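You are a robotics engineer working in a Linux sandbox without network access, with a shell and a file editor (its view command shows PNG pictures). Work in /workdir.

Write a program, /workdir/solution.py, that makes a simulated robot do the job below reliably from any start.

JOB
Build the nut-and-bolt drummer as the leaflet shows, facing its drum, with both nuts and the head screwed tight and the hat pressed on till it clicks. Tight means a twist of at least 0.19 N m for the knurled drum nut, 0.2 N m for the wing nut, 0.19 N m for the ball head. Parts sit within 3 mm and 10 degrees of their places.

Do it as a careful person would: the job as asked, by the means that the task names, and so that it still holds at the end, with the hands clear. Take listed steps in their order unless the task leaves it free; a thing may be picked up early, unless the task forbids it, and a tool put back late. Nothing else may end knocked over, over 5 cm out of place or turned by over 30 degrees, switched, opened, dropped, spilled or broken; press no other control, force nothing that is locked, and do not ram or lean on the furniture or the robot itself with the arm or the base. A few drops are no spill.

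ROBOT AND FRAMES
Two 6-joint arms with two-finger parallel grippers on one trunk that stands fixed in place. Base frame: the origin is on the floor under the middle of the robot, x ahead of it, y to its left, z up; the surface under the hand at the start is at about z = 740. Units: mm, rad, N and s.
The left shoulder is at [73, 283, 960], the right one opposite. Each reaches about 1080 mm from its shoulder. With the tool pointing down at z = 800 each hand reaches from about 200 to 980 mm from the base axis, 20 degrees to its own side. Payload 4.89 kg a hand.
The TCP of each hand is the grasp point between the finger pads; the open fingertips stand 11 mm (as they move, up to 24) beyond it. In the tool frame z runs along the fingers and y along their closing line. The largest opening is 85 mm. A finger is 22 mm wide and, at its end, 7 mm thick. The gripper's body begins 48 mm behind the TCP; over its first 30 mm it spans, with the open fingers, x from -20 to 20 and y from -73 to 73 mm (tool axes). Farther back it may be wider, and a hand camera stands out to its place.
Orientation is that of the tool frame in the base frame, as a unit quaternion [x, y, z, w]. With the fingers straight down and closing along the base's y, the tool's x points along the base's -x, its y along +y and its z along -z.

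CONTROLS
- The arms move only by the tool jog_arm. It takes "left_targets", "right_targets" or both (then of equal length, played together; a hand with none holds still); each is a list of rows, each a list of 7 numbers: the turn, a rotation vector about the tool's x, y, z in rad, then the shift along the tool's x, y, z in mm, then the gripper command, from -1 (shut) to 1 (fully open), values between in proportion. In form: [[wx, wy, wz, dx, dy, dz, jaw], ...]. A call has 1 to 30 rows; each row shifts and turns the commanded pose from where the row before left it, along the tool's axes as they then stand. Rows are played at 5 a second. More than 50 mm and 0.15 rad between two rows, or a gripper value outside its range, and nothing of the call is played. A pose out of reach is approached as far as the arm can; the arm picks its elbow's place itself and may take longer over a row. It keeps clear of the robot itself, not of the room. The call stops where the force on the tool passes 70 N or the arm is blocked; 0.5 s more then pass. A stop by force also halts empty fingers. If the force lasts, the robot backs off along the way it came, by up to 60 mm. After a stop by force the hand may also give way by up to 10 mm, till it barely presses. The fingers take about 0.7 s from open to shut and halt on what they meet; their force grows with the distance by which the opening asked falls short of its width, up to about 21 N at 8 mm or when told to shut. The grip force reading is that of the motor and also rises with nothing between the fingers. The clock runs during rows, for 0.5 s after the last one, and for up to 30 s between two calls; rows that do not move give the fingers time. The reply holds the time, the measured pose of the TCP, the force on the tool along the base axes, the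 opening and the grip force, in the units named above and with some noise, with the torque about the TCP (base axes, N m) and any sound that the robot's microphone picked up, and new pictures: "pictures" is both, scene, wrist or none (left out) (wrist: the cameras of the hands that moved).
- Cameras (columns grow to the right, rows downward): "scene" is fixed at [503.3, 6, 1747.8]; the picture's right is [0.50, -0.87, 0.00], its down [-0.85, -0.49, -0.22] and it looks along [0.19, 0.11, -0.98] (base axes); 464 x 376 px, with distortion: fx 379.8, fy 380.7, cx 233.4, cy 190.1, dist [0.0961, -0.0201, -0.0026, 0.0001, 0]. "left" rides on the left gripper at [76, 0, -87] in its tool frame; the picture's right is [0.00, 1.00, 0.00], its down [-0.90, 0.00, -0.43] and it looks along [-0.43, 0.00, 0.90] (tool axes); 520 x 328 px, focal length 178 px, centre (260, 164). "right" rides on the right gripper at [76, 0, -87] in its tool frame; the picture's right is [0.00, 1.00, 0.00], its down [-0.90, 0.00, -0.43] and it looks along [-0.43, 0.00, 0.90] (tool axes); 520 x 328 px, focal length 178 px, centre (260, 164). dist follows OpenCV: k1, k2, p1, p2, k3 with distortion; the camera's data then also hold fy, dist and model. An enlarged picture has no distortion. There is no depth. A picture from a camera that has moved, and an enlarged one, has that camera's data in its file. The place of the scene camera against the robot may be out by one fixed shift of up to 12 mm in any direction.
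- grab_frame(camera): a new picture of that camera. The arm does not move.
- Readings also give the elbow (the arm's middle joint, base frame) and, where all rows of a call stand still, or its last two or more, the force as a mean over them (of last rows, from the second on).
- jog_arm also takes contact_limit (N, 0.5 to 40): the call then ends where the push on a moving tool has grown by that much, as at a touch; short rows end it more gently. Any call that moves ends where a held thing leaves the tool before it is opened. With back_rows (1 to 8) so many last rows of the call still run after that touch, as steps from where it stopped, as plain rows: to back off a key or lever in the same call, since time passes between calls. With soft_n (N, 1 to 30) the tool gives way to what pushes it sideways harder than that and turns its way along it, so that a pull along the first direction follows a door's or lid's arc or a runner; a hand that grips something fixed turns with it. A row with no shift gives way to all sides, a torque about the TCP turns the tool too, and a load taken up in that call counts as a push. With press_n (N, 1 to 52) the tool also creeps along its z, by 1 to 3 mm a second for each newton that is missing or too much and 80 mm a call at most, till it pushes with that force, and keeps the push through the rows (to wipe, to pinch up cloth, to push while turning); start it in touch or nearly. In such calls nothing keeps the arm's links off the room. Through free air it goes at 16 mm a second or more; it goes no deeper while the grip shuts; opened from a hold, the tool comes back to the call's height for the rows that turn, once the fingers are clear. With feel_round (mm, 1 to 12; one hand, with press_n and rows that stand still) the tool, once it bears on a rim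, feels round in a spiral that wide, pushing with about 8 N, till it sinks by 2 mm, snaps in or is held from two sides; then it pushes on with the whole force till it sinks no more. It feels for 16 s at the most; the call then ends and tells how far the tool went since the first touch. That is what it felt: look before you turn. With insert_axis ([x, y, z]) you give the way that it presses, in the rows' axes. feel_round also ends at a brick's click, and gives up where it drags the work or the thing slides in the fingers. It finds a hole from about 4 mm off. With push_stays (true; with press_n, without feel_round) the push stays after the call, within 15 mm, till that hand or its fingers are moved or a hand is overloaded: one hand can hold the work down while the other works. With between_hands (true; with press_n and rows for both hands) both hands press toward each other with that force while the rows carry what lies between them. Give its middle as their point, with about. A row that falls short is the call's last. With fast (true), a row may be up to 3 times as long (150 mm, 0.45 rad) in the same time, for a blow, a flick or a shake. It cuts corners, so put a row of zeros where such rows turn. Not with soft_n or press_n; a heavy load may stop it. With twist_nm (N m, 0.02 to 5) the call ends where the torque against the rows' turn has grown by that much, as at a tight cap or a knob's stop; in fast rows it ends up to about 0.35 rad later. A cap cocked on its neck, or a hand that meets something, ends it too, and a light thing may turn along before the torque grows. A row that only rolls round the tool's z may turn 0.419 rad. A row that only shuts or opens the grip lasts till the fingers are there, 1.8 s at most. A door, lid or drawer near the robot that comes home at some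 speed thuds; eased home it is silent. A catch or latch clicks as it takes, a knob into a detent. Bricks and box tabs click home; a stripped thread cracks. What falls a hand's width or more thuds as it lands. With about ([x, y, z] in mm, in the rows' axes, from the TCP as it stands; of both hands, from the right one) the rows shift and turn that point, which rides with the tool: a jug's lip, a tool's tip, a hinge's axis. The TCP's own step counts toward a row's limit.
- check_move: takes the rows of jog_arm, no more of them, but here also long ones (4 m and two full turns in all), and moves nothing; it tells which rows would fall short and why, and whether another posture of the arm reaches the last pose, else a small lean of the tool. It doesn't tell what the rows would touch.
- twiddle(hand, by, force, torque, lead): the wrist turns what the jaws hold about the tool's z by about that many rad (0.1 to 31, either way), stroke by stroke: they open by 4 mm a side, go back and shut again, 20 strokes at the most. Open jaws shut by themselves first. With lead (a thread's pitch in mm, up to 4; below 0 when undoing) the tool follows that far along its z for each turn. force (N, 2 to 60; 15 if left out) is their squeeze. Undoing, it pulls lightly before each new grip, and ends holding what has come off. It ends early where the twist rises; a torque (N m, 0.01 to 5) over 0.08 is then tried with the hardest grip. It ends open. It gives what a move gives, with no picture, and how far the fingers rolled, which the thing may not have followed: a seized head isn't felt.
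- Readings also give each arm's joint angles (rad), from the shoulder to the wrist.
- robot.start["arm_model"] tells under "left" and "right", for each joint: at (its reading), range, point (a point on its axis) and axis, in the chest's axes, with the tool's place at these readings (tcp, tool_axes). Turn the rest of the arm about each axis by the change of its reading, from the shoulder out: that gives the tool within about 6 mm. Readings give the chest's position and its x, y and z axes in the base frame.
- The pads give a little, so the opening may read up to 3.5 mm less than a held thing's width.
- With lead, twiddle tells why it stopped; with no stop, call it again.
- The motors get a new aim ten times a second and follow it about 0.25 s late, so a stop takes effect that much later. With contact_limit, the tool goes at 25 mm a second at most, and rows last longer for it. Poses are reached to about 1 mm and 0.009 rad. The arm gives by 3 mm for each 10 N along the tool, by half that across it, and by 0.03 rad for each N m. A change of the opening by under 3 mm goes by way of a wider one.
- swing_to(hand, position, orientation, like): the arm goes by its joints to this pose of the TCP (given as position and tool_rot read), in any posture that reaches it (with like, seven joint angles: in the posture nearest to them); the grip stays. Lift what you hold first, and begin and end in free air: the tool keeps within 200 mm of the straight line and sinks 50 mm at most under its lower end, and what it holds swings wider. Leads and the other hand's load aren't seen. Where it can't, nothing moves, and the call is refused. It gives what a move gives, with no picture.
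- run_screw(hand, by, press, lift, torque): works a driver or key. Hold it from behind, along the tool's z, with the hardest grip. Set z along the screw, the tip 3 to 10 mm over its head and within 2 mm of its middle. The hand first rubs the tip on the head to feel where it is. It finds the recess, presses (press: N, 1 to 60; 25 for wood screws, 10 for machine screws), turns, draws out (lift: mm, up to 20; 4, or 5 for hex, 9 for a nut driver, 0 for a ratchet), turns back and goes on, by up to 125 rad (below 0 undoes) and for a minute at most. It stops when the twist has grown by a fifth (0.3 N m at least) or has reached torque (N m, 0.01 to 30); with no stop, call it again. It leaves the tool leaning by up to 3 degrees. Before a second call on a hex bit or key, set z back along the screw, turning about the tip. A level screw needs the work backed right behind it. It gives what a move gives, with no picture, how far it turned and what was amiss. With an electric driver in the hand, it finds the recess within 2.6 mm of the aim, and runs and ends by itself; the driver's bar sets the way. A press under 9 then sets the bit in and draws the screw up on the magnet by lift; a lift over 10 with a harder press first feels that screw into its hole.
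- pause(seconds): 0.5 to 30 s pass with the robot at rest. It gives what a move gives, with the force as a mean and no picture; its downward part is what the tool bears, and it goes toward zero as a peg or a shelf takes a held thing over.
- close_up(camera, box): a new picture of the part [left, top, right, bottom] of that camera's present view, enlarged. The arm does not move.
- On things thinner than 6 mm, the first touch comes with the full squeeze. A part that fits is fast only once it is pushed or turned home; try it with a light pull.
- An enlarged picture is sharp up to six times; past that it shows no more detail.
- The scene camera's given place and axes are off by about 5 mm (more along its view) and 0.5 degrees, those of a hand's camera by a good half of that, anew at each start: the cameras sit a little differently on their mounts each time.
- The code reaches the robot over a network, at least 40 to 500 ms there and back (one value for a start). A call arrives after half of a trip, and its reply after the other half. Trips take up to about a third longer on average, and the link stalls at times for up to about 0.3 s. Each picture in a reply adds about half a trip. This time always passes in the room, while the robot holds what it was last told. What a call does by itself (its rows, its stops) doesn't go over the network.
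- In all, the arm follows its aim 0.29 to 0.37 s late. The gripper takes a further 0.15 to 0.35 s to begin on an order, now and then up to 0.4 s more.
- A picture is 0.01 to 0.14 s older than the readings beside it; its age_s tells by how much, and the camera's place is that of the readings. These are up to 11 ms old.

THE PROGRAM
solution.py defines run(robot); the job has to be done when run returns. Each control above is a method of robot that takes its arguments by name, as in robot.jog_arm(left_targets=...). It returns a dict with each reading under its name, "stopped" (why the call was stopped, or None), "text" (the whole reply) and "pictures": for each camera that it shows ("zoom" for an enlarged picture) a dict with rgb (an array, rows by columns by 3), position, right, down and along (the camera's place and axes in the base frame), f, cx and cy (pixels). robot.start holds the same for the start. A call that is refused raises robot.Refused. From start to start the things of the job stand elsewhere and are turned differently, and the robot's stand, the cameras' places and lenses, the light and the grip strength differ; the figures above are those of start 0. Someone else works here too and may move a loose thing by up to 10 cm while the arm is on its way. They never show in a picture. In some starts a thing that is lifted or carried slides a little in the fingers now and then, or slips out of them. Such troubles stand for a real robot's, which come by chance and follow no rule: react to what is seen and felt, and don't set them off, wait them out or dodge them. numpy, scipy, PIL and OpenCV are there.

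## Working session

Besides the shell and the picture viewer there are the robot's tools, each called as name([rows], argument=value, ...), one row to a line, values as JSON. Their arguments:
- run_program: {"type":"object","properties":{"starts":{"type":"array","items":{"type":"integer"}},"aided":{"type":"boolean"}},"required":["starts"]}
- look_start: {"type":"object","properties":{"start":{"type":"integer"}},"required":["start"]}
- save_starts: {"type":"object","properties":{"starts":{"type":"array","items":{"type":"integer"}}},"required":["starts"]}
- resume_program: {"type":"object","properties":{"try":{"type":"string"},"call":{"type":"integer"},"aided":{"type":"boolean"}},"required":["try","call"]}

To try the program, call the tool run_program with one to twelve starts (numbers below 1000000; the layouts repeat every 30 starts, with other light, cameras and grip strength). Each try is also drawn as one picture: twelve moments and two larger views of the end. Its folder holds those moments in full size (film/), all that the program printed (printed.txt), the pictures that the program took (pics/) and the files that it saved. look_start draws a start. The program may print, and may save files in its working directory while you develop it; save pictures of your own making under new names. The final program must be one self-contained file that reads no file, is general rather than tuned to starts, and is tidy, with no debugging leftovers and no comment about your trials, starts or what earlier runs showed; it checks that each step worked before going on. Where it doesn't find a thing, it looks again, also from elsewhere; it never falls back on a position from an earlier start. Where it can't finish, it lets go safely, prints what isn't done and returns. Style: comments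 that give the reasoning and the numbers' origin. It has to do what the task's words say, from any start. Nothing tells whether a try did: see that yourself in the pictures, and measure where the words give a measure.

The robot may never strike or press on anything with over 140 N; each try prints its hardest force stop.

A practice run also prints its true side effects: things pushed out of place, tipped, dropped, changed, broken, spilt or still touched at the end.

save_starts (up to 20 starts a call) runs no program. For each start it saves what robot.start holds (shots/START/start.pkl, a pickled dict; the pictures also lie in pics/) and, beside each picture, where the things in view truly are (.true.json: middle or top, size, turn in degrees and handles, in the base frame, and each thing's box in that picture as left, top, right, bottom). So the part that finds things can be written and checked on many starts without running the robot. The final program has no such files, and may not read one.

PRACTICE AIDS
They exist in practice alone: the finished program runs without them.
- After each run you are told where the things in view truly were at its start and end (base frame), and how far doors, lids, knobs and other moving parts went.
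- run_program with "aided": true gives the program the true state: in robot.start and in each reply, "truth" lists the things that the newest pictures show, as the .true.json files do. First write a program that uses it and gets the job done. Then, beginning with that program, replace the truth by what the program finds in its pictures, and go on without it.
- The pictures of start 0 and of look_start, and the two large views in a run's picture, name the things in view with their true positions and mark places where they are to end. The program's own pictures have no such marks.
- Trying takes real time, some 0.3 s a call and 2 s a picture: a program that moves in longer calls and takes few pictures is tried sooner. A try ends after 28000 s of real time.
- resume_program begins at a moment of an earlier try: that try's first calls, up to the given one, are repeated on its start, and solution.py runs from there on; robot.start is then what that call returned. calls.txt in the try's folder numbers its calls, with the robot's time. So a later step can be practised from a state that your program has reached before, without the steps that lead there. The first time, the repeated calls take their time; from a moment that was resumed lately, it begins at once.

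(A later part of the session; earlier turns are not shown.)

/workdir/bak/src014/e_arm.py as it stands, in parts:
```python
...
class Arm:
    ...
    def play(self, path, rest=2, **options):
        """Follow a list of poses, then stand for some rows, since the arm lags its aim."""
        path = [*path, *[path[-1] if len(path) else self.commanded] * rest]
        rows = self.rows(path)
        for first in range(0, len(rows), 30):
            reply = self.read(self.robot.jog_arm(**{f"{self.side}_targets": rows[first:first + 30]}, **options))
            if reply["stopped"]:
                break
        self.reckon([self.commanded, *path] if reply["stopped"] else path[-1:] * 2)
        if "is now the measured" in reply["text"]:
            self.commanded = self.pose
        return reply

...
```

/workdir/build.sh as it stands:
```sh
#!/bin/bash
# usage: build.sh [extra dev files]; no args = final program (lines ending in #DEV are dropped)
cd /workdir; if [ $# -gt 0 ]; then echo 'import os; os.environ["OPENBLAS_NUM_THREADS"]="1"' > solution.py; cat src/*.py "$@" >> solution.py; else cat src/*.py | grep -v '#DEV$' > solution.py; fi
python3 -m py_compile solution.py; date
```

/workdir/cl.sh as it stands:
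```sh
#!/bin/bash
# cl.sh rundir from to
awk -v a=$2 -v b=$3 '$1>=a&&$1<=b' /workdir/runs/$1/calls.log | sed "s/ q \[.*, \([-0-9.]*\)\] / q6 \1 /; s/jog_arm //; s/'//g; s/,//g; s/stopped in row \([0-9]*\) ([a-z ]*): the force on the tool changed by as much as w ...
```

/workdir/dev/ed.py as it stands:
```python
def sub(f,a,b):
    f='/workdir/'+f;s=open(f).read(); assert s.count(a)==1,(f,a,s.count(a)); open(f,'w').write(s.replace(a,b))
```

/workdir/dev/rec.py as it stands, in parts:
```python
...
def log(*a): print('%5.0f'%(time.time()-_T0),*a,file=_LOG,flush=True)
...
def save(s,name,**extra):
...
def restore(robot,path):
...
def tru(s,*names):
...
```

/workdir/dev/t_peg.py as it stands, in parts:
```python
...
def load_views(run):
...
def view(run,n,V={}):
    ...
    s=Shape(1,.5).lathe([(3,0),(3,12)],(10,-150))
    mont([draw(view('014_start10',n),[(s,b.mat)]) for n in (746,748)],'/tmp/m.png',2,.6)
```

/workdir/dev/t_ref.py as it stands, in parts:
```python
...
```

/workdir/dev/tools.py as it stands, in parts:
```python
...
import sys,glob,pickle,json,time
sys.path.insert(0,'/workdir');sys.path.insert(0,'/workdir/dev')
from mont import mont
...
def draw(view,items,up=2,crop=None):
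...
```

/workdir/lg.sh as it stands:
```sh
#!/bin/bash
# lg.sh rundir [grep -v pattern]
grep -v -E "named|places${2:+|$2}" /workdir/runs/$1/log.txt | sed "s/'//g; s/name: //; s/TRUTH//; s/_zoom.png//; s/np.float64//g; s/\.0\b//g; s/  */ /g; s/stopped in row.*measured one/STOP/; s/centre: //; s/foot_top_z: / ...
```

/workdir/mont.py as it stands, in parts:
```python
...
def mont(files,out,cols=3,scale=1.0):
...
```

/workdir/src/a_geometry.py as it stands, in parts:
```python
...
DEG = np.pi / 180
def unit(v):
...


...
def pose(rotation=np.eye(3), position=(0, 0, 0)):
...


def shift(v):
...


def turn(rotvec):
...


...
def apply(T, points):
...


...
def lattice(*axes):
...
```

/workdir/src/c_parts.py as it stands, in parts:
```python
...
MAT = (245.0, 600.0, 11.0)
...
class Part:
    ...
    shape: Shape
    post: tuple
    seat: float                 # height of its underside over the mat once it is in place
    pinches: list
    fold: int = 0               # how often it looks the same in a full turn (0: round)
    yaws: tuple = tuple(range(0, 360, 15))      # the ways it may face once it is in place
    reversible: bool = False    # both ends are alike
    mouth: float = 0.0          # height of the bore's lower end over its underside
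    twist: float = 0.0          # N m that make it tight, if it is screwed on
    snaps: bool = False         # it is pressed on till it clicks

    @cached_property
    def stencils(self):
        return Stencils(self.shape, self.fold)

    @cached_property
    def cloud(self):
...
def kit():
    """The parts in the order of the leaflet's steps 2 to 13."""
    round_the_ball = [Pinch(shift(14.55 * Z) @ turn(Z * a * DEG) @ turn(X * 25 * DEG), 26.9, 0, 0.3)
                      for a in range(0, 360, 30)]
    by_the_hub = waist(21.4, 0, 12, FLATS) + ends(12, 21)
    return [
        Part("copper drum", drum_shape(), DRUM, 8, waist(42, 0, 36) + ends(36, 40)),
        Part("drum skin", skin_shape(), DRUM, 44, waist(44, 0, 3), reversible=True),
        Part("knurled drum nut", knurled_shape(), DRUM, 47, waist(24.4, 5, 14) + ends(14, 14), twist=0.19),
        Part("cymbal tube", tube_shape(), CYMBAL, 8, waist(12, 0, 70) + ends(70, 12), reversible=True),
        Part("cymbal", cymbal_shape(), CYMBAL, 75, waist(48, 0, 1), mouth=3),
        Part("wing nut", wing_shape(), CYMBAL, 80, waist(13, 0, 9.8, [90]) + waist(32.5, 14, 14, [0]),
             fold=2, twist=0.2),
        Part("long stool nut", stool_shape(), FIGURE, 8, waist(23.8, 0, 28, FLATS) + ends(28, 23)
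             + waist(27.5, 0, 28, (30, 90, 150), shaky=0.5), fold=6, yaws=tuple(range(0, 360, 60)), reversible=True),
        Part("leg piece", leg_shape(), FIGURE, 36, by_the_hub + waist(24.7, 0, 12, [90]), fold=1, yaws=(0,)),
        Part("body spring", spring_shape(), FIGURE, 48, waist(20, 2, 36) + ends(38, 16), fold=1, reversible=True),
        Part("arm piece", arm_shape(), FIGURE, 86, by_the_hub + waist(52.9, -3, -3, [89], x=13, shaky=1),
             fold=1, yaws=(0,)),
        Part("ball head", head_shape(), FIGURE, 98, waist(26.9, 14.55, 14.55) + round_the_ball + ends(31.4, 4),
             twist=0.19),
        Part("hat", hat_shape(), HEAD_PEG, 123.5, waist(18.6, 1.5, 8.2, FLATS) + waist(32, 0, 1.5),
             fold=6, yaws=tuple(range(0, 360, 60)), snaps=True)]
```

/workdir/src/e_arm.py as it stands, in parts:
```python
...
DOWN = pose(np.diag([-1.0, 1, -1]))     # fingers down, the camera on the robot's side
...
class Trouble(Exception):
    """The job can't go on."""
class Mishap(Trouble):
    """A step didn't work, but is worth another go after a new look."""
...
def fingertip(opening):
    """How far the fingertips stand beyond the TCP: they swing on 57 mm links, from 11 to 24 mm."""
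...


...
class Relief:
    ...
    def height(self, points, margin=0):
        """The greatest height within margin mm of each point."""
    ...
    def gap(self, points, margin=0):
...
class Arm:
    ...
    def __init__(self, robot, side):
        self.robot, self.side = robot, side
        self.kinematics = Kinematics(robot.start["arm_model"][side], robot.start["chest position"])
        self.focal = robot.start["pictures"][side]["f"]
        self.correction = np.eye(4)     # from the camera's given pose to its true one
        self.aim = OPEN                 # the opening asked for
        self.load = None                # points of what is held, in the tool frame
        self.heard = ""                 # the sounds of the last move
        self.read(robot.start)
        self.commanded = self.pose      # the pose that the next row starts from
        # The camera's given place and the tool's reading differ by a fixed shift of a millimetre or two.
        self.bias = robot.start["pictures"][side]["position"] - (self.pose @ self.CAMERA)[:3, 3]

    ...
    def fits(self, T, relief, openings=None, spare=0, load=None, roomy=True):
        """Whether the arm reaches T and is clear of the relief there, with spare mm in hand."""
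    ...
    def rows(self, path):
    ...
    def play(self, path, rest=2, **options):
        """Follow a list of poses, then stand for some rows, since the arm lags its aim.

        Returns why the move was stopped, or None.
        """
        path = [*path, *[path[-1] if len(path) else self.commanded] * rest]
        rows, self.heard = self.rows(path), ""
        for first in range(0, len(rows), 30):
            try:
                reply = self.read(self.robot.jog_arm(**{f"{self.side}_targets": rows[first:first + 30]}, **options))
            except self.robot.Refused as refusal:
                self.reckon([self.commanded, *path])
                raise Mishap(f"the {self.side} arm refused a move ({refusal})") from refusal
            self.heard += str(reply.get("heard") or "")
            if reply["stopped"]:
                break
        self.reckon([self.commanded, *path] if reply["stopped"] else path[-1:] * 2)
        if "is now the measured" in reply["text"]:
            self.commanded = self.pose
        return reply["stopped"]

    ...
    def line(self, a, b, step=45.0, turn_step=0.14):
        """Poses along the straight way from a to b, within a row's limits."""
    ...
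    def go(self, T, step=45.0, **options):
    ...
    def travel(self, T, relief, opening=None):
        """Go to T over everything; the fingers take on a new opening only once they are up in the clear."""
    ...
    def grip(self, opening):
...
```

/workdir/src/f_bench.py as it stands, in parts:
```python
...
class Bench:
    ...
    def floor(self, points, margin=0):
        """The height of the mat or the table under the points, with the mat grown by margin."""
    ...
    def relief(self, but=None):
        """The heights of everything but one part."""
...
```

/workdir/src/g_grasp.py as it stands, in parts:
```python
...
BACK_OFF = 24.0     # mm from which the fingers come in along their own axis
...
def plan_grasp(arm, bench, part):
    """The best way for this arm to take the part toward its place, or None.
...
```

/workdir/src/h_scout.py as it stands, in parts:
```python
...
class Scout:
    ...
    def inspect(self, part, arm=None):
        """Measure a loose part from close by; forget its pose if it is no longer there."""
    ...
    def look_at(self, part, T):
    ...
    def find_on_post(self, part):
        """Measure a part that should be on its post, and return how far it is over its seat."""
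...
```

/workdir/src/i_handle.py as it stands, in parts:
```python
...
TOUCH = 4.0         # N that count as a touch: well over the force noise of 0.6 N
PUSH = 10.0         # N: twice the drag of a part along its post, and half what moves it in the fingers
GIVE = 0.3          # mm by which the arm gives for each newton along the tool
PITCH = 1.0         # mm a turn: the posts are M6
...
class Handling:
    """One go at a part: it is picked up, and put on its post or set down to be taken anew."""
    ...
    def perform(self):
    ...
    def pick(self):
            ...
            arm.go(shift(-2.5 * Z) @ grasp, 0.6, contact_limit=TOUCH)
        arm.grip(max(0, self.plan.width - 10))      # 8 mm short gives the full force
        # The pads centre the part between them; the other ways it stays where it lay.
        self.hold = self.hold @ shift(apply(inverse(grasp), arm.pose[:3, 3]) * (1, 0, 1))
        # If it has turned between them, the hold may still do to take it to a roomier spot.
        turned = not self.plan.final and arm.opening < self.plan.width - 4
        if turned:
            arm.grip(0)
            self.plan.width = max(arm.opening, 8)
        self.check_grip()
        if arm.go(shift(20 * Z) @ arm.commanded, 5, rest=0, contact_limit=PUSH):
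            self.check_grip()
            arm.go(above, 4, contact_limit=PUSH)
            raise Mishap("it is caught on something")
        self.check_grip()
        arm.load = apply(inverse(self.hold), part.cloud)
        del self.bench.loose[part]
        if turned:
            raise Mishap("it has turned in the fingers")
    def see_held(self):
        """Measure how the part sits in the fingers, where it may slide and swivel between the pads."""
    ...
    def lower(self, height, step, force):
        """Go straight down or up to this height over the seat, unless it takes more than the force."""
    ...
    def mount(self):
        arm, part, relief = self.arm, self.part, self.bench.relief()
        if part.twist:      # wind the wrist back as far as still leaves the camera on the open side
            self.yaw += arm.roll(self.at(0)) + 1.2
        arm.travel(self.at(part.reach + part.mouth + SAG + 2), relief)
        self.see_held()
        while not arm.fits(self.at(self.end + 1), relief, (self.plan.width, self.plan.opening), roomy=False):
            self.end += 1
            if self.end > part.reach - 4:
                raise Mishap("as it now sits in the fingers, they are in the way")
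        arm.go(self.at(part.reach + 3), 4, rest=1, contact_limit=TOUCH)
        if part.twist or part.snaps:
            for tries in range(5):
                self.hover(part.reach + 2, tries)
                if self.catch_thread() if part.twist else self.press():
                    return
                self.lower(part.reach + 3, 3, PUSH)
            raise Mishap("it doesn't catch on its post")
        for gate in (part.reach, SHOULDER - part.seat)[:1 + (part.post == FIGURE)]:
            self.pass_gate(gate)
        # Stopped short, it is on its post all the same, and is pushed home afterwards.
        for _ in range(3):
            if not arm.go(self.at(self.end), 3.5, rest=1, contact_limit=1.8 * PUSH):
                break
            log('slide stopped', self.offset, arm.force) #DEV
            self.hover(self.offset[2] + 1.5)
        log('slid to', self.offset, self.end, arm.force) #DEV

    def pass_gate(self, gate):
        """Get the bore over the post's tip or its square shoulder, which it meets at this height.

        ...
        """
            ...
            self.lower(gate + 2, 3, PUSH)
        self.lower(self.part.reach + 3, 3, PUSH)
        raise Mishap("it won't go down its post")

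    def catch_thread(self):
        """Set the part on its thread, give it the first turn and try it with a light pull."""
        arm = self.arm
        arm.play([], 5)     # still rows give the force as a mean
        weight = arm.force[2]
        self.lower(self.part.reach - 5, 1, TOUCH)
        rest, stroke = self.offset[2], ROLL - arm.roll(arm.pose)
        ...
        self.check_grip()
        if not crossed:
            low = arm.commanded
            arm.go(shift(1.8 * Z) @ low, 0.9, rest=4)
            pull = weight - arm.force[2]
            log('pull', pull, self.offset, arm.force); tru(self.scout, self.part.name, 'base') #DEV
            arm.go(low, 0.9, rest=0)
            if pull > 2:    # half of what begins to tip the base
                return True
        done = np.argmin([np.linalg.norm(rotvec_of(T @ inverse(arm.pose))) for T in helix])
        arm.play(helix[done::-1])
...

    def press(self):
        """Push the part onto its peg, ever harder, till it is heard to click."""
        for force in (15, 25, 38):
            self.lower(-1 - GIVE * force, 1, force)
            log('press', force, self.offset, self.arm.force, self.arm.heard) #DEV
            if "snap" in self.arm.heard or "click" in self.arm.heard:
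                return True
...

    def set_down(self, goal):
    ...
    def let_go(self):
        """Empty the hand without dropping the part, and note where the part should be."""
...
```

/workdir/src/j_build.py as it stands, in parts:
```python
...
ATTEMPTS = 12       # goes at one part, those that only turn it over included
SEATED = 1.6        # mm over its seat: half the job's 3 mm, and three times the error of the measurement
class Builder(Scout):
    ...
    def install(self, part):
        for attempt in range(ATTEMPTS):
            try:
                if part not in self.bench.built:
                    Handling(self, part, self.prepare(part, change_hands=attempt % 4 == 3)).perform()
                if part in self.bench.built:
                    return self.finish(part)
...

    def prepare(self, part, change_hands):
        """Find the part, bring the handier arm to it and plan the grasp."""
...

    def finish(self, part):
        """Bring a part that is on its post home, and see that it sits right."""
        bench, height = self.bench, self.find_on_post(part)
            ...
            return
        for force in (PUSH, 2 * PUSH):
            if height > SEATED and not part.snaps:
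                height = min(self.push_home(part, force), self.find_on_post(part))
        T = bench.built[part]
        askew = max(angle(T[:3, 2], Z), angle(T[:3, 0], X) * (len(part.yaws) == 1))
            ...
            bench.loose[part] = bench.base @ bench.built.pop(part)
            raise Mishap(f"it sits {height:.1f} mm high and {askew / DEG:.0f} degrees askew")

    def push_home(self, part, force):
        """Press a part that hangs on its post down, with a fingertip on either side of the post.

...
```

```bash
cd /workdir; ./lg.sh 022_start1 tube
```

```text
 201 last look 175 0.8 [0.04 0.29 0.08]
 216 held 180 [ 0.72 0.69 0.66 0.63 0.63 0.06 -0.01] tool shift [-0.42 0.38 0. ] turn [-0.22 0.2 -0. ]
 225 set down [-0.36 -0.01 -1.71] [ 0.1 -1.5 -0.7]
 244 inspect cymbal 0.7 [638.74 -60.59 753.65] [-0.7 -0.37 1.87] 0
 256 down 30 4 [ 0.51 -0.01 0.37] [ 0.7 -0.3 0.5] 54.4
 265 shut [-0.19 0.29 4.17] [-1.04 -0.35 5.92] 37.2
 271 up [-0.09 -1.11 4.97] [0.1 0.1 0. ] 42 204
 272 {cymbal, [639, -60, 753], yaw: -90, tilt: 0, [751, 756]}
 288 inspect cymbal 0.67 [639.18 -60.15 753.68] [0.44 0.44 0.02] 0
 298 down 0 20 [ 0.22 1.36 -0.65] [-2. 1.2 4.4] 53.3
 302 shut [0.52 1.16 4.25] [-1.45 -0.6 8.05] 36.7
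 306 up [ 0.02 0.66 11.25] [ 0.13 0.24 -0.24] 37.5 227
 307 {cymbal, [639, -59, 753], yaw: -90, tilt: 0, [751, 756]}
 322 inspect cymbal 0.62 [639.18 -58.71 753.45] [ 0. 1.44 -0.22] 1
 336 down 15 12 [0.02 0.16 0. ] [-1. -1.4 2.4] 52.6
 343 shut [0.32 0.26 4. ] [-1.51 -1.21 9.92] 37
 351 up [ 0.12 -0.04 4.5 ] [-0.4 0. 0.6] 41.4 250
 352 {cymbal, [640, -58, 753], yaw: -89, tilt: 0, [751, 756]}
 370 inspect cymbal 0.71 [639.45 -58.38 753.9 ] [0.27 0.34 0.45] 0
 381 down 45 4 [0.65 0.29 0.67] [ 1. -0.9 0.3] 53
 387 shut [-0.05 0.19 4.17] [-0.64 -0.77 5.47] 37.3
 393 up [-0.15 0.09 6.27] [ 0.2 -0.1 0.5] 41.3 272
 394 {cymbal, [640, -58, 753], yaw: -90, tilt: 0, [751, 756]}
 412 inspect cymbal 0.64 [639.91 -58.02 753.61] [ 0.46 0.36 -0.29] 0
 429 down 45 15 [ 0.29 -0.17 0.57] [0.9 0.3 0.8] 53.1
 436 shut [-0.71 -0.17 4.67] [-1.54 -0.21 5.03] 35.4
 441 up [ 0.59 -0.07 11.57] [-0.04 -0.1 -0.07] 38.6 294
 442 {cymbal, [640, -58, 753], yaw: -90, tilt: 0, [751, 756]}
 450 SAVED end 262
```

```bash
cd /workdir && cat > /tmp/a.py <<'E'
import sys; sys.path.insert(0,'/workdir/dev')
from t_ref import *
run='022_start1';V=load_views(run);ns=sorted(V);o=[]
for n in (204,227): i=ns.index(n);o+=ns[i-2:i+1]
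mont([draw(view(run,n),[],up=1) for n in o],'/tmp/m.png',3,1)
E
python3 /tmp/a.py; ./cl.sh 022_start1 168 178
```

```text
168 t 259.3 r 7  p [637.8 -60.9 794.4] o 54.4 0.0 F [0.8 0.2 -0.1] M [-0.01 0.02 0.0] q6 0.379 
169 t 261.3 r 5 {cl: 4} p [637.6 -61.3 776.1] o 54.4 0.1 F [0.4 0.1 0.5] M [0.01 0.01 -0.01] q6 0.379 
170 t 263.9 r 21 {cl: 4} p [637.3 -60.4 774.0] o 54.4 0.6 F [0.7 -0.3 0.5] M [0.02 -0.02 0.03] q6 0.38 TOUCH9
172 t 266.9 r 4  p [636.6 -60.1 777.8] o 37.2 2.9 F [-2.0 -1.4 8.1] M [-0.04 0.02 -0.01] q6 0.38 
174 t 269.1 r 8  p [636.7 -61.5 778.6] o 42.0 0.0 F [0.1 0.1 0.0] M [0.03 0.0 0.01] q6 0.379 stopped in row 6 (right hand): the held thing left the tool; the commanded pose is now the measured one
177 t 271.4 r 4  p [636.4 -60.3 777.6] o 38.8 0.3 F [0.3 -0.6 4.3] M [0.01 0.03 0.01] q6 0.38 
178 t 273.7 r 1  p [636.4 -60.2 777.8] o 55.8 0.0 F [0.6 0.4 0.6] M [0.0 -0.01 0.02] q6 0.38 
```

View /tmp/m.png

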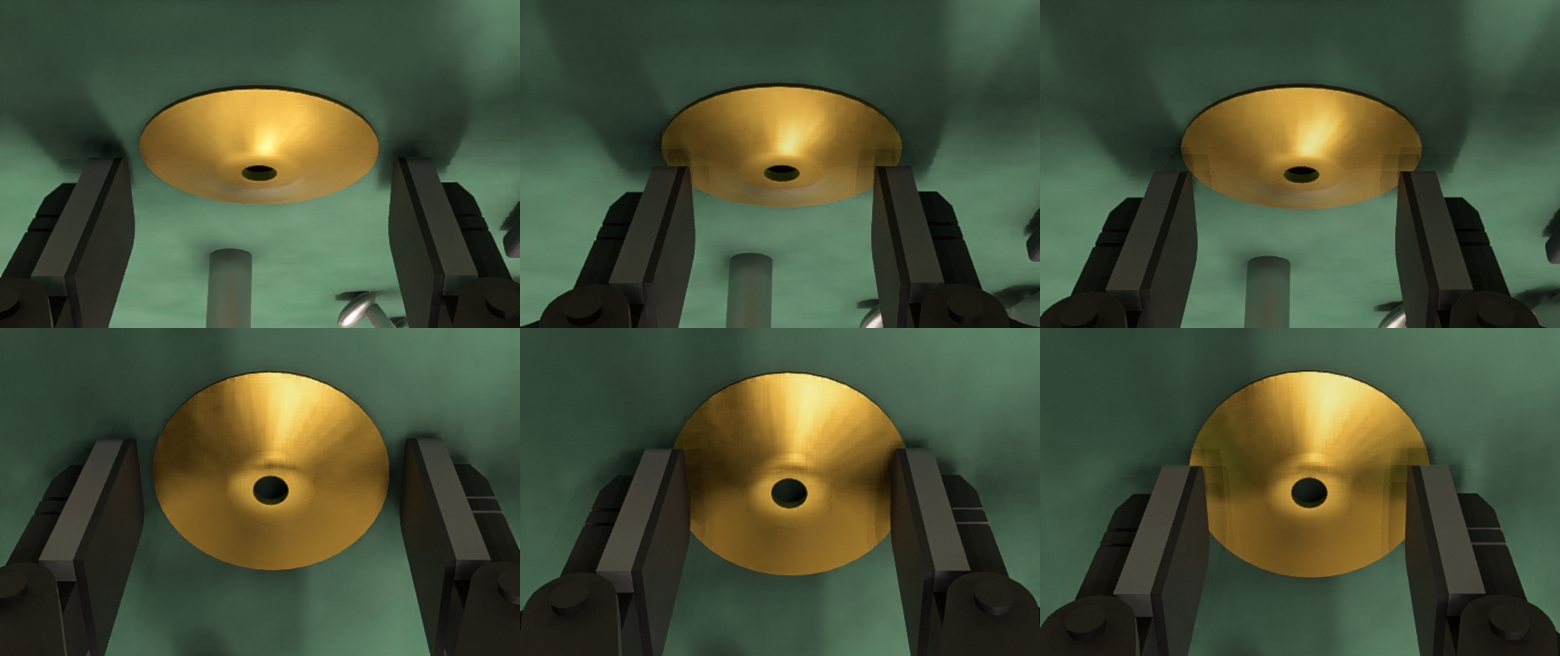

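```bash
cd /workdir && cat > dev/x5.py <<'E'
def run(robot):
    s,_=restore(robot,'021_start1/state_end');b=s.bench;p=s.parts[4];b.tried=[]
    pl=plan_grasp(s.arm,b,p);h=Handling(s,p,pl);h.pick();a=s.arm
    h.set_down(shift((630,-60,b.mat[2,3]+9))@pose(h.lying[:3,:3]));b.loose[p]=shift(-9*Z)@b.loose[p];h.let_go()
    for pitch,deep,op,aim in ((0,2,53,45),(0,6,53,43),(30,2,53,45),(30,6,53,40),(0,10,53,38),(45,10,53,38)):
        if not s.inspect(p): break
        T=b.loose[p];c=np.array([*T[:2,3],b.mat[2,3]])
        R=turn(-Y*pitch*DEG)@DOWN
        tip=np.array([(9.5 if R[2,0]<0 else -9.5)*(pitch>0),0,fingertip(op)])
        G=shift(c)@R@shift(-tip)
        a.travel(shift(20*Z)@G,b.relief(),op);a.go(shift(3*Z)@G,4,rest=0,contact_limit=4)
        a.go(shift(-deep*Z)@G,1);log('down',pitch,deep,(a.pose-G)[:3,3],a.force,a.opening)
        a.aim=aim;a.play([],4);log('shut',(a.pose-G)[:3,3],a.force,a.opening)
        s.look_at(p,T)
        st=a.go(shift(12*Z)@G,1.5);log('up',(a.pose-G)[:3,3],a.force,a.opening,s.look_at(p,T)[0].file,bool(st));tru(s,'cymbal')
        a.go(shift(2*Z)@G,2);a.grip(56);a.go(shift(25*Z)@G)
    save(s,'end')
E
./build.sh dev/rec.py dev/x5.py
```

```text
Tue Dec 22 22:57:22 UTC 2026
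```

resume_program(try="021_start1", call=146, aided=true)

```text
start 1: the program ran to its end; ended at 432 s after 130 calls; force stops 0; side effects: none; picture: runs/023_start1/film.png
truly, at the start (base frame, mm): copper drum middle [534.0, 101.0, 758.0], turned 36.0 degrees; drum skin middle [620.0, -155.0, 764.0], turned -90.0 degrees; cymbal tube middle [700.0, -70.0, 786.0], turned -90.0 degrees; cymbal middle [705.0, -155.0, 765.0], turned -90.0 degrees; long stool nut middle [662.0, 360.0, 765.0], turned 131.0 degrees; leg piece middle [740.0, -1.0, 759.0], turned -60.0 degrees; body spring middle [582.0, 184.0, 770.0], turned -31.0 degrees; arm piece middle [793.0, 284.0, 756.0], turned 69.0 degrees; knurled drum nut middle [532.0, 167.0, 747.0], turned -106.0 degrees; wing nut middle [760.0, 211.0, 760.0], turned 179.0 degrees; ball head middle [781.0, 140.0, 767.0], turned -132.0 degrees; hat middle [806.0, 83.0, 758.0], turned 45.0 degrees; red t-shirt middle [687.0, 547.0, 779.0], its own corners (two of the hem, then the upper outer ends) [[713.0, 486.0, 745.0], [666.0, 537.0, 745.0], [699.0, 654.0, 745.0], [728.0, 571.0, 745.0]], the middle of its top edge [706.0, 562.0, 823.0], 17% lying open; folded blue t-shirt middle [670.0, -378.0, 771.0], turned -89.0 degrees; folded blue t-shirt middle [678.0, -373.0, 750.0], turned -91.0 degrees; drummer base middle [645.0, 80.0, 804.0], turned -90.0 degrees
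truly, at the end (base frame, mm): copper drum middle [534.0, 101.0, 758.0], turned 36.0 degrees; drum skin middle [620.0, -155.0, 764.0], turned -90.0 degrees; cymbal tube middle [700.0, -70.0, 786.0], turned -90.0 degrees; cymbal middle [631.0, -61.0, 753.0], turned -89.0 degrees; long stool nut middle [662.0, 360.0, 765.0], turned 131.0 degrees; leg piece middle [741.0, -1.0, 759.0], turned -60.0 degrees; body spring middle [582.0, 184.0, 770.0], turned -31.0 degrees; arm piece middle [793.0, 284.0, 756.0], turned 69.0 degrees; knurled drum nut middle [532.0, 167.0, 747.0], turned -106.0 degrees; wing nut middle [760.0, 211.0, 760.0], turned 179.0 degrees; ball head middle [781.0, 140.0, 767.0], turned -132.0 degrees; hat middle [806.0, 83.0, 758.0], turned 45.0 degrees; drummer base middle [645.0, 80.0, 804.0], turned -90.0 degrees; green work mat middle [690.0, 80.0, 767.0], turned -90.0 degrees; folded blue t-shirt middle [678.0, -373.0, 750.0], turned -91.0 degrees; folded blue t-shirt middle [670.0, -378.0, 771.0], turned -89.0 degrees
```

```bash
cd /workdir; ./lg.sh 023_start1 tube
```

```text
 9 last look 175 0.8 [0.08 0.44 0.08]
 22 held 181 [0.59 0.58 0.55 0.52 0.52 0.28 0. ] tool shift [-0.05 0.66 0. ] turn [-0.21 -0.17 -0.03]
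 30 set down [ 0.05 0.34 -1.4 ] [-0.5 0.6 1.1]
 46 inspect cymbal 0.75 [629.47 -60.18 753.92] [-0.36 -0.31 1.83] 0
 57 down 0 2 [ 0.42 -0.01 -0.28] [-1.48 -0.57 5.74] 53.7
 62 shut [ 0.92 -0.21 2.32] [-2.15 -1.34 10.62] 45.1
 68 up [-0.48 -0.71 3.62] [-0.6 -0.2 0.8] 47.7 203 True
 68 {cymbal, [630, -60, 753], yaw: -90, tilt: 0, [751, 756]}
 89 inspect cymbal 0.75 [629.73 -59.94 753.72] [ 0.26 0.23 -0.2 ] 0
 103 down 0 6 [-0.44 1.15 -0.28] [-2.98 -0.3 11.32] 54
 111 shut [1.26 1.95 2.92] [-3.22 -1.41 16.5 ] 45
 117 up [-0.54 -0.05 5.02] [ 0.7 -0.5 0.2] 46.3 225 True
 118 {cymbal, [629, -62, 753], yaw: -89, tilt: 0, [751, 756]}
 138 inspect cymbal 0.75 [629.33 -61.57 753.67] [-0.4 -1.63 -0.05] 0
 148 down 30 2 [0.44 0.27 0.6 ] [-0.76 -0.67 6.24] 53.5
 154 shut [ 0.34 -0.23 2. ] [-2.28 -3.11 8.55] 47.2
 161 up [-0.56 -0.03 3.3 ] [ 0.3 -0.1 -0.3] 44.7 247 True
 163 {cymbal, [629, -62, 753], yaw: -89, tilt: 0, [751, 756]}
 182 inspect cymbal 0.76 [629.37 -61.78 753.76] [ 0.04 -0.21 0.09] 0
 196 down 30 6 [ 0.11 -0.02 0.4 ] [-3.45 -0.21 12.68] 54.1
 204 shut [-0.19 -0.02 1.9 ] [-5.78 -2.14 15.88] 46.4
 211 up [0.01 0.08 4.4 ] [-0.1 0.2 0.2] 43.1 267 True
 212 {cymbal, [630, -62, 753], yaw: -89, tilt: 0, [751, 756]}
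 234 inspect cymbal 0.69 [630.28 -61.96 753.59] [ 0.91 -0.18 -0.17] 0
 252 down 0 10 [ 0.73 0.76 -0.48] [-5.08 -0.29 19.17] 54.2
 259 shut [1.63 0.06 3.32] [-4.21 -2.24 24.54] 40.3
 267 up [1.73 0.26 4.12] [ 3.99 -0.89 9.68] 38.6 288 False
 269 {cymbal, [630, -62, 753], yaw: -89, tilt: 0, [751, 756]}
 294 inspect cymbal 0.72 [630.21 -61.7 753.62] [-0.07 0.26 0.03] 0
 314 down 45 10 [-0.02 0.91 0.37] [-1.98 -0.07 24.46] 54.3
 322 shut [-1.32 1.11 1.87] [-4.57 0.83 26.54] 46.5
 335 up [-0.42 0.91 2.07] [-3.44 2.98 7.03] 46.5 310 False
 337 {cymbal, [631, -61, 753], yaw: -89, tilt: 0, [751, 756]}
 343 SAVED end 276
```

```bash
cd /workdir && python3 - <<'E'
import sys; sys.path.insert(0,'dev')
from ed import sub
sub('src/j_build.py','''                    Handling(self, part, self.prepare(part, change_hands=attempt % 4 == 3)).perform()
''','''                    plan = self.prepare(part, change_hands=attempt % 4 == 3)
                    if not (plan.scrapes and part.thin and self.shove_to_edge(part)):
                        Handling(self, part, plan).perform()
''')
sub('src/j_build.py','''    def finish(self, part):
''','''    def shove_to_edge(self, part):
        """Push a part that is too flat to pinch till it leans on the mat's edge; False if there is no way."""
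        arm, bench, opening = self.arm, self.bench, 20
        relief, lying, radius = bench.relief(but=part), bench.loose[part], part.shape.radius
        start = np.r_[lying[:2, 3], bench.floor(lying[:3, 3])]
        # With its middle 14 mm past the edge it still leans, and a finger fits beside the mat.
        ends = apply(bench.mat, lattice((-MAT[0] / 2 - 14, MAT[0] / 2 + 14), np.arange(-270, 271, 20), [0]))
        ends = sorted(ends[relief.height(ends, 40) < start[2] + 1], key=lambda end: np.linalg.norm(end - start))
        for end, flip in itertools.product(ends, (0, np.pi)):
            way = end - start
            # The two fingers go side by side like a fork, so that the part can't swerve.
            behind = start - unit(way) * (np.sqrt(radius ** 2 - opening ** 2 / 4) + 11)
            T = shift(behind + Z * (fingertip(opening) + 1)) @ turn(Z * (np.arctan2(way[1], way[0]) + flip)) @ DOWN
            first, last = shift(-5 * unit(way)) @ T, shift(way) @ T
            if all(arm.fits(T, relief, (opening,)) for T in [first, *arm.line(first, last, 5)]) \\
                    and all(relief.gap(apply(T, part.cloud)) > -2.5 for T in arm.line(lying, shift(way) @ lying, 5)):
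                arm.travel(shift(BACK_OFF * Z) @ first, bench.relief(), opening)
                arm.go(first, 4, contact_limit=TOUCH)
                arm.go(last, 4, press_n=TOUCH)
                log('shoved', (arm.pose - last)[:3, 3], arm.force) #DEV
                arm.go(shift(BACK_OFF * Z - 8 * unit(way)) @ last, 4)
                bench.loose[part] = shift(way - 4 * Z) @ lying
                return True
        return False

    def finish(self, part):
''')
sub('src/c_parts.py','''    twist: float = 0.0 ''','''    thin: bool = False          # lying flat, its rim is too low for the fingertips
    twist: float = 0.0 ''')
sub('src/c_parts.py','mouth=3)','mouth=3, thin=True)')

# pull test
sub('src/i_handle.py','''        arm.play([], 5)     # still rows give the force as a mean
        weight = arm.force[2]
''','')
sub('src/i_handle.py','''        if not crossed:
            low = arm.commanded
            arm.go(shift(1.8 * Z) @ low, 0.9, rest=4)
            pull = weight - arm.force[2]
            log('pull', pull, self.offset, arm.force); tru(self.scout, self.part.name, 'base') #DEV
            arm.go(low, 0.9, rest=0)
            if pull > 2:    # half of what begins to tip the base
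                return True
''','''        if not crossed and self.holds_fast():
            return True
''')
sub('src/i_handle.py','''    def press(self):
''','''    def holds_fast(self):
        """Try the part with a light pull: a lift of 3 mm, which the arm gives before the base tips."""
        arm, low = self.arm, self.arm.commanded
        for lift in (1.5, 3):
            arm.go(shift(lift * Z) @ low, 0.9, rest=4)
            log('pull', lift, self.offset, arm.force) #DEV
            if arm.force[2] < -FAST:
                arm.go(low, 0.9, rest=0)
                return True
        return False

    def press(self):
''')
sub('src/i_handle.py','''GIVE = 0.3 ''','''FAST = 2.0          # N of pull: twice the heaviest part's weight, and half of what begins to tip the base
GIVE = 0.3 ''')
sub('src/i_handle.py','''                if self.catch_thread() if part.twist else self.press():
                    return
''','''                # Nothing is lifted off before it has proved loose, or the base might come along.
                if (self.catch_thread() if part.twist else self.press()) or self.holds_fast():
                    return
''')
E
grep -h "pull\|first turn" runs/017_*/log.txt runs/020_*/log.txt | cut -c1-120 | head -70; ./cl.sh 017_start6 1 400 | grep "o 4[01]\." | head -3
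```

```text
  520 first turn 5.9 None [ 1.65 -0.55  5.69] [-2.4 -1.8 -2.1]
  525 pull 4.699999999999999 [ 0.52 -0.09  5.39] [-0.4 -1.4 -6.8]
  643 first turn 5.5 None [0.98 0.67 5.38] [-0.8 -1.5 -5.7]
  647 pull 2.0 [2.38 0.27 5.88] [ 0.8 -0.4 -7.7]
 1100 first turn 6.4 None [ 0.61 -0.9   5.91] [-0.1  0.7  0.2]
 1105 pull 5.7 [ 0.51 -0.91  6.11] [-0.3 -0.3 -5.5]
 1907 first turn 4.4 None [0.27 0.31 3.29] [-1.   2.3  0.4]
 1912 pull 2.6 [0.45 0.31 3.29] [-0.4  3.7 -2.2]
  548 first turn 5.3 None [-0.61 -1.42  4.43] [-2.5  1.1 -1.9]
  555 pull 3.9 [-0.46 -0.01  4.73] [-0.1 -1.  -5.8]
  988 first turn 6.9 None [ 0.78 -0.42  5.93] [-0.4  2.3 -2. ]
  995 pull 2.9000000000000004 [ 0.88 -0.42  6.03] [ 1.1  2.2 -4.9]
 1877 first turn 3.5 None [ 0.47 -0.66  2.96] [ 0.2  0.  -3.3]
 1882 pull 1.6000000000000005 [ 0.42 -0.69  2.96] [ 0.2 -0.1 -4.9]
  517 first turn 4.8 None [0.2  0.48 4.32] [-1.2  4.5 -1. ]
  522 pull 4.5 [0.86 0.33 4.22] [-0.1 -0.4 -5.5]
 1057 first turn 6.0 None [0.03 0.95 5.62] [-1.7  1.1 -2.6]
 1061 pull 2.9 [-0.04  1.1   5.83] [-1.1  0.4 -5.5]
 1759 first turn 6.6 None [-0.43  0.53  4.8 ] [ 0.2  0.2 -0.3]
 1764 pull 1.5 [-0.56  0.19  5.6 ] [-0.1  0.8 -1.8]
 1823 first turn 3.1 None [-0.65 -0.28  2.48] [-1.4 -0.2 -3.6]
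 1827 pull 2.9999999999999996 [-0.65 -0.28  2.58] [-0.2 -0.5 -6.6]
  544 first turn 4.8 None [ 1.25 -1.04  4.09] [ 0.1 -2.6 -2.4]
  548 pull 1.4 [ 1.1  -1.04  4.2 ] [-0.1 -2.7 -3.8]
  612 first turn 4.4 None [1.21 0.   4.04] [-3.6  0.6 -1.9]
  619 pull 5.1 [1.71 0.8  4.14] [ 0.6  1.8 -7. ]
 1078 first turn 5.8 None [ 0.34 -0.26  5.3 ] [-2.1 -2.5 -1.2]
 1084 pull 1.7 [ 0.13 -0.22  5.51] [-1.4 -3.4 -2.9]
 1919 first turn 3.8 None [0.49 0.42 2.98] [-2.8  0.5 -1.1]
 1924 pull 3.6999999999999997 [0.44 0.98 3.08] [-0.9 -2.6 -4.8]
  573 first turn 4.8 None [ 0.79 -0.2   4.34] [ 1.2  3.1 -3.7]
  580 pull 2.5999999999999996 [ 0.81 -0.15  4.34] [-0.3  1.  -6.3]
 1042 first turn 5.9 None [ 0.19 -0.31  5.36] [-0.7  0.3  0.3]
 1048 pull 4.5 [ 0.09 -0.32  5.56] [ 0.3 -0.5 -4.2]
 1840 first turn 3.3 None [-0.2  -0.05  2.64] [ 1.9 -1.  -3.7]
 1845 pull 2.7 [-0.2  -0.01  2.64] [-0.3  0.  -6.4]
  611 first turn 5.1 None [-0.01 -0.02  4.28] [-2.9 -1.2 -1.3]
  616 pull 6.3999999999999995 [-0.31  1.28  4.88] [ 0.1  0.1 -6.6]
  643 first turn 5.4 None [ 0.62 -0.16  4.79] [-1.7  1.7 -3.3]
  649 pull 7.7 [0.67 0.16 5.29] [ 0.1  0.1 -7.8]
  690 first turn 4.5 None [-0.    0.75  4.17] [-0.9 -0.1 -3.4]
  697 pull 7.2 [-0.1   0.85  4.77] [ 0.3 -0.3 -7. ]
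  719 first turn 5.6 None [-0.4  -0.92  4.76] [-0.3 -0.5 -0.1]
  726 pull 1.6999999999999997 [-0.46 -0.94  4.76] [ 0.   0.6 -3.3]
  814 first turn 5.4 None [0.06 1.85 4.78] [-0.7  0.8 -3.8]
  820 pull 0.20000000000000018 [0.24 2.21 5.48] [ 0.8  0.2 -6.8]
  914 first turn 5.2 None [-0.02 -0.1   4.65] [-3.9 -1.5  1.1]
  921 pull -1.2999999999999998 [0.17 1.01 4.95] [ 0.9 -1.4 -5.9]
 1010 first turn 5.1 None [-1.63  1.44  4.21] [-0.2 -0.5 -3.6]
 1015 pull 0.7000000000000002 [-1.3   1.52  5.22] [-0.4  0.1 -8. ]
 1098 first turn 4.9 None [ 0.59 -0.66  4.21] [-2.5 -1.  -0.1]
 1104 pull 0.0 [ 0.88 -0.05  4.91] [ 0.   0.1 -7.1]
  556 first turn 5.6 None [-0.38  1.47  5.01] [-1.5  5.7 -0.4]
  561 pull 5.6000000000000005 [0.57 1.82 4.91] [-1.   1.  -5.7]
  851 first turn 4.5 None [0.13 0.96 3.87] [ 0.2 -0.5 -3.5]
  857 pull 5.8 [0.13 0.88 3.87] [ 0.7  0.5 -6. ]
191 t 270.4 l 1  p [807.7 4.4 775.0] o 40.5 22.4 F [-0.2 -0.1 0.2] M [0.0 -0.02 0.0] q6 0.372 
192 t 272.0 l 4 {cl: 10.0} p [807.6 4.4 794.5] o 40.5 22.3 F [-0.3 0.0 0.0] M [0.03 -0.01 0.02] q6 0.372 
193 t 275.6 l 13  p [695.5 18.0 843.3] o 40.5 22.7 F [0.2 0.3 -1.0] M [-0.02 0.02 -0.01] q6 -0.4 
```

```bash
cd /workdir && grep -h -o "heard.*" runs/01[457]_*/calls.log runs/020*/calls.log | cut -c1-60 | sort | uniq -c; python3 - <<'E'
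import sys; sys.path.insert(0,'dev')
from ed import sub
sub('src/i_handle.py','''        """Try the part with a light pull: a lift of 3 mm, which the arm gives before the base tips."""''','''        """Try the part with a light pull, raised by about 3 N at a time."""''')
sub('src/i_handle.py','for lift in (1.5, 3):','for lift in (1.5, 3, 4.5):')
sub('src/i_handle.py','''        self.lower(self.part.reach + 3, 3, PUSH)
        raise Mishap("it won't go down its post")''','''        if not self.holds_fast():
            self.lower(self.part.reach + 3, 3, PUSH)
        raise Mishap("it won't go down its post")''')
sub('src/i_handle.py','''        if arm.go(shift(20 * Z) @ arm.commanded, 5, rest=0, contact_limit=PUSH):''','''        if arm.go(shift(20 * Z) @ arm.commanded, 5, rest=4, contact_limit=PUSH) or arm.force[2] < -FAST:''')
sub('src/i_handle.py','''            if "snap" in self.arm.heard or "click" in self.arm.heard:''','''            if self.arm.clicked:''')
sub('src/i_handle.py','self.arm.force, self.arm.heard)','self.arm.force, self.arm.clicked)')
sub('src/i_handle.py','''            self.plan.width = max(arm.opening, 8)
''','''            if arm.opening > 4:
                self.plan.width = arm.opening
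''')
sub('src/e_arm.py','''        self.heard = ""                 # the sounds of the last move
''','''        self.clicked = False            # whether a catch has been heard to take
''')
sub('src/e_arm.py','rows, self.heard = self.rows(path), ""','rows = self.rows(path)')
sub('src/e_arm.py','''self.heard += str(reply.get("heard") or "")''','''self.clicked |= any(sound in str(reply.get("heard")) for sound in ("click", "snap"))''')
sub('src/j_build.py','''        for attempt in range(ATTEMPTS):
''','''        for arm in self.arms:
            arm.clicked = False
        for attempt in range(ATTEMPTS):
''')
sub('src/j_build.py','''        for force in (PUSH, 2 * PUSH):
            if height > SEATED and not part.snaps:
                height = min(self.push_home(part, force), self.find_on_post(part))
''','''        for force in SNAP_FORCES if part.snaps else (PUSH, 2 * PUSH):
            if not (self.arm.clicked if part.snaps else height < SEATED):
                height = min(self.push_home(part, force), self.find_on_post(part))
''')
sub('src/j_build.py','''degrees askew")
''','''degrees askew")
        if part.snaps and not self.arm.clicked:
            raise Trouble(f"the {part.name} doesn't click")
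''')
sub('src/i_handle.py','for force in (15, 25, 38):','for force in SNAP_FORCES:')
sub('src/i_handle.py','''GIVE = 0.3 ''','''SNAP_FORCES = (15, 25, 38)      # N: from a light push up to the most that contact_limit allows
GIVE = 0.3 ''')
E
grep -h "press" runs/01[457]_*/log.txt | cut -c1-100
cat > dev/x5.py <<'E'
def run(robot):
    s,_=restore(robot,'021_start1/state_end');b=s.bench;b.tried=[]
    for p,xy in ((s.parts[4],(630,-60)),(s.parts[1],(630,-60))):
        pl=s.prepare(p,False);h=Handling(s,p,pl);h.pick();a=s.arm
        h.set_down(shift((*xy,b.mat[2,3]+9))@pose(h.lying[:3,:3]));b.loose[p]=shift(-9*Z)@b.loose[p];h.let_go()
        for k in range(4):
            try:
                pl=s.prepare(p,False);tru(s,p.name)
                if pl.scrapes and p.thin and s.shove_to_edge(p): continue
                h=Handling(s,p,pl)
                try: h.pick();h.see_held();tru(s,p.name);h.set_down(shift((760,-120,770))@pose(h.lying[:3,:3]))
                finally: h.let_go()
                break
            except Mishap as m: log('MISHAP',m)
    save(s,'end')
E
./build.sh dev/rec.py dev/x5.py
```

```text
      6 heard: snap
      1 heard: thud | stopped in row 18 (left hand): the held thing 
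      1 heard: thud | stopped in row 8 (right hand): the held thing 
      1 heard: thud | stops so far: 1, the hardest at 91 N
 2070 press 10 [647.5 135.6 902.4] {'stopped': None, 'time': 1254.8, 'chest position': [-0.3, 0.2, 9
 2079 press 20 [648.2 135.3 900.7] {'stopped': None, 'time': 1257.2, 'chest position': [-0.5, 0.2, 9
 2089 press 30 [648.4 135.3 900.6] {'stopped': None, 'time': 1259.7, 'chest position': [-0.8, -0.0, 
 2098 press 40 [648.6 135.2 900.5] {'stopped': None, 'time': 1262.1, 'chest position': [-1.0, -0.0, 
 2109 press 50 [649.2 135.3 900.6] {'stopped': None, 'time': 1264.5, 'chest position': [-1.2, -0.0, 
 1921 press 10 [745.7 136.5 901.9] {'stopped': None, 'time': 1185.0, 'chest position': [-0.4, -0.1, 
 1928 press 20 [746.  136.7 900.7] {'stopped': None, 'time': 1187.1, 'chest position': [-0.6, -0.1, 
 1938 press 30 [746.2 136.7 900.7] {'stopped': None, 'time': 1189.2, 'chest position': [-0.6, -0.1, 
 1947 press 40 [746.5 136.6 900.5] {'stopped': None, 'time': 1191.2, 'chest position': [-0.9, -0.1, 
 1957 press 50 [746.9 136.3 900.1] {'stopped': None, 'time': 1193.3, 'chest position': [-1.1, -0.1, 
 2098 press 15 [0.28 0.07 0.65] [-3.3  0.8 12.1] snap
 1998 press 15 [-0.02  2.18  4.31] [-0.6 -1.2  0.9] 
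 2019 press 15 [ 0.06  0.06 -0.48] [-0.7  0.4  7.7] 
 2027 press 25 [ 0.08 -0.35 -1.66] [-1.8 -2.1 22.8] snap
 2152 press 15 [-0.01  0.15 -0.45] [-5.4 -0.1  9.7] snap
 2023 press 15 [ 0.23 -0.24 -0.12] [-2.7 -0.5 11.4] snap
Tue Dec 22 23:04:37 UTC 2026
```

resume_program(try="021_start1", call=146, aided=true)

```text
start 1: the program ran to its end; ended at 396 s after 97 calls; force stops 0; side effects: none; picture: runs/024_start1/film.png
truly, at the start (base frame, mm): copper drum middle [534.0, 101.0, 758.0], turned 36.0 degrees; drum skin middle [620.0, -155.0, 764.0], turned -90.0 degrees; cymbal tube middle [700.0, -70.0, 786.0], turned -90.0 degrees; cymbal middle [705.0, -155.0, 765.0], turned -90.0 degrees; long stool nut middle [662.0, 360.0, 765.0], turned 131.0 degrees; leg piece middle [740.0, -1.0, 759.0], turned -60.0 degrees; body spring middle [582.0, 184.0, 770.0], turned -31.0 degrees; arm piece middle [793.0, 284.0, 756.0], turned 69.0 degrees; knurled drum nut middle [532.0, 167.0, 747.0], turned -106.0 degrees; wing nut middle [760.0, 211.0, 760.0], turned 179.0 degrees; ball head middle [781.0, 140.0, 767.0], turned -132.0 degrees; hat middle [806.0, 83.0, 758.0], turned 45.0 degrees; red t-shirt middle [687.0, 547.0, 779.0], its own corners (two of the hem, then the upper outer ends) [[713.0, 486.0, 745.0], [666.0, 537.0, 745.0], [699.0, 654.0, 745.0], [728.0, 571.0, 745.0]], the middle of its top edge [706.0, 562.0, 823.0], 17% lying open; folded blue t-shirt middle [670.0, -378.0, 771.0], turned -89.0 degrees; folded blue t-shirt middle [678.0, -373.0, 750.0], turned -91.0 degrees; drummer base middle [645.0, 80.0, 804.0], turned -90.0 degrees
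truly, at the end (base frame, mm): copper drum middle [534.0, 101.0, 758.0], turned 36.0 degrees; drum skin middle [760.0, -120.0, 757.0], turned -90.0 degrees; cymbal tube middle [700.0, -70.0, 786.0], turned -90.0 degrees; cymbal middle [762.0, -121.0, 753.0], turned -102.0 degrees; long stool nut middle [662.0, 360.0, 765.0], turned 131.0 degrees; leg piece middle [740.0, -1.0, 759.0], turned -60.0 degrees; body spring middle [582.0, 184.0, 770.0], turned -31.0 degrees; arm piece middle [793.0, 284.0, 756.0], turned 69.0 degrees; knurled drum nut middle [532.0, 167.0, 747.0], turned -106.0 degrees; wing nut middle [760.0, 211.0, 760.0], turned 179.0 degrees; ball head middle [781.0, 140.0, 767.0], turned -132.0 degrees; hat middle [806.0, 83.0, 758.0], turned 45.0 degrees; green work mat middle [690.0, 80.0, 767.0], turned -90.0 degrees; drummer base middle [645.0, 80.0, 804.0], turned -90.0 degrees; folded blue t-shirt middle [678.0, -373.0, 750.0], turned -91.0 degrees; folded blue t-shirt middle [670.0, -378.0, 771.0], turned -89.0 degrees
```

```bash
cd /workdir; ./lg.sh 024_start1 tube
```

```text
 11 inspect cymbal 0.73 [ 705.33 -155.55 765.71] [-0.18 -0.07 0.1 ] 0
 12 plan right 1.09 48 58 final True lean 0 0 tip [ 0. 0. -8.5] goal [645.35 20.25 825.83]
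 16 last look 182 0.8 [0.29 0.24 0.17]
 25 held 187 [ 0.72 0.69 0.66 0.63 0.63 -0. -0. ] tool shift [-0.07 0.36 0.1 ] turn [ 0.11 0.17 -0.02]
 30 set down [ 0.37 -0.4 -0.3 ] [-0.3 -0.8 0.1]
 44 inspect cymbal 0.79 [629.66 -60.68 753.83] [-0.5 -0.08 0.64] 0
 44 plan right 6.98 48 53 final True lean 0 0 tip [ 0. 0. -1.] goal [645.35 20.25 825.83]
 45 {cymbal, [630, -61, 753], yaw: -90, tilt: 0, [751, 756]}
 70 shoved [-0.95 -0.25 -1.01] [3.82 0.27 4.42]
 91 inspect cymbal 0.63 [554.02 -68.59 749.75] [ 0.27 0.55 -0.07] 17
 92 plan right 1.5 48 58 final True lean 2 14 tip [ 6.96 0. -2.29] goal [645.35 20.25 825.83]
 93 {cymbal, [554, -69, 749], yaw: -98, tilt: 17, [739, 760]}
 97 last look 220 0.83 [0.15 0.23 0.03]
 108 held 225 [0.7 0.67 0.64 0.61 0.61 0.61 0.02] tool shift [-0.02 0.35 0.08] turn [-0.13 -0.65 -0.39]
 109 {cymbal, [554, -68, 769], yaw: -99, tilt: 18, [758, 781]}
 116 held 228 [0.76 0.73 0.7 0.67 0.67 0.3 0.28] tool shift [-0.07 0.2 0.03] turn [-0.11 -0.04 -0.34]
 122 set down [ 0.66 1.18 -5.96] [ 0.05 0.01 -0.25]
 137 inspect drum skin 0.7 [ 620.07 -154.71 764.04] [-0.15 0.33 -0.19] 0
 137 plan right 0.82 44 54 final True lean 0 0 tip [ 0. 0. -5.] goal [645.22 68.22 794.78]
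 141 last look 243 0.83 [ 0.11 -0.03 0. ]
 151 held 249 [0.82 0.79 0.76 0.73 0.73 0.73 0.73] tool shift [-0.06 0.27 0.01] turn [-0.03 -0.27 0. ]
 157 set down [ 0.51 -0.23 -3.86] [0.2 0.4 0.4]
 174 inspect drum skin 0.69 [630.1 -60.15 752.25] [-0.45 0.03 3.82] 1
 174 plan right 5.13 44 49 final True lean 0 0 tip [ 0. 0. -1.5] goal [645.22 68.22 794.78]
 176 {drum skin, [630, -60, 752], yaw: -90, tilt: 0, [751, 754]}
 179 last look 266 0.79 [-0.03 0.2 -0.06]
 193 held 271 [0.83 0.8 0.77 0.74 0.74 0.74 0.17] tool shift [-0.01 0.59 0.15] turn [ 0.06 -0.36 0.01]
 194 {drum skin, [629, -60, 771], yaw: -90, tilt: 0, [769, 773]}
 199 held 275 [0.78 0.75 0.72 0.69 0.69 0.69 0.2 ] tool shift [ 0.09 -0.23 -0.03] turn [ 0.04 -0.16 0. ]
 205 set down [-0.01 0.44 -6.11] [ 0.18 -0.26 0.13]
 208 SAVED end 243
```

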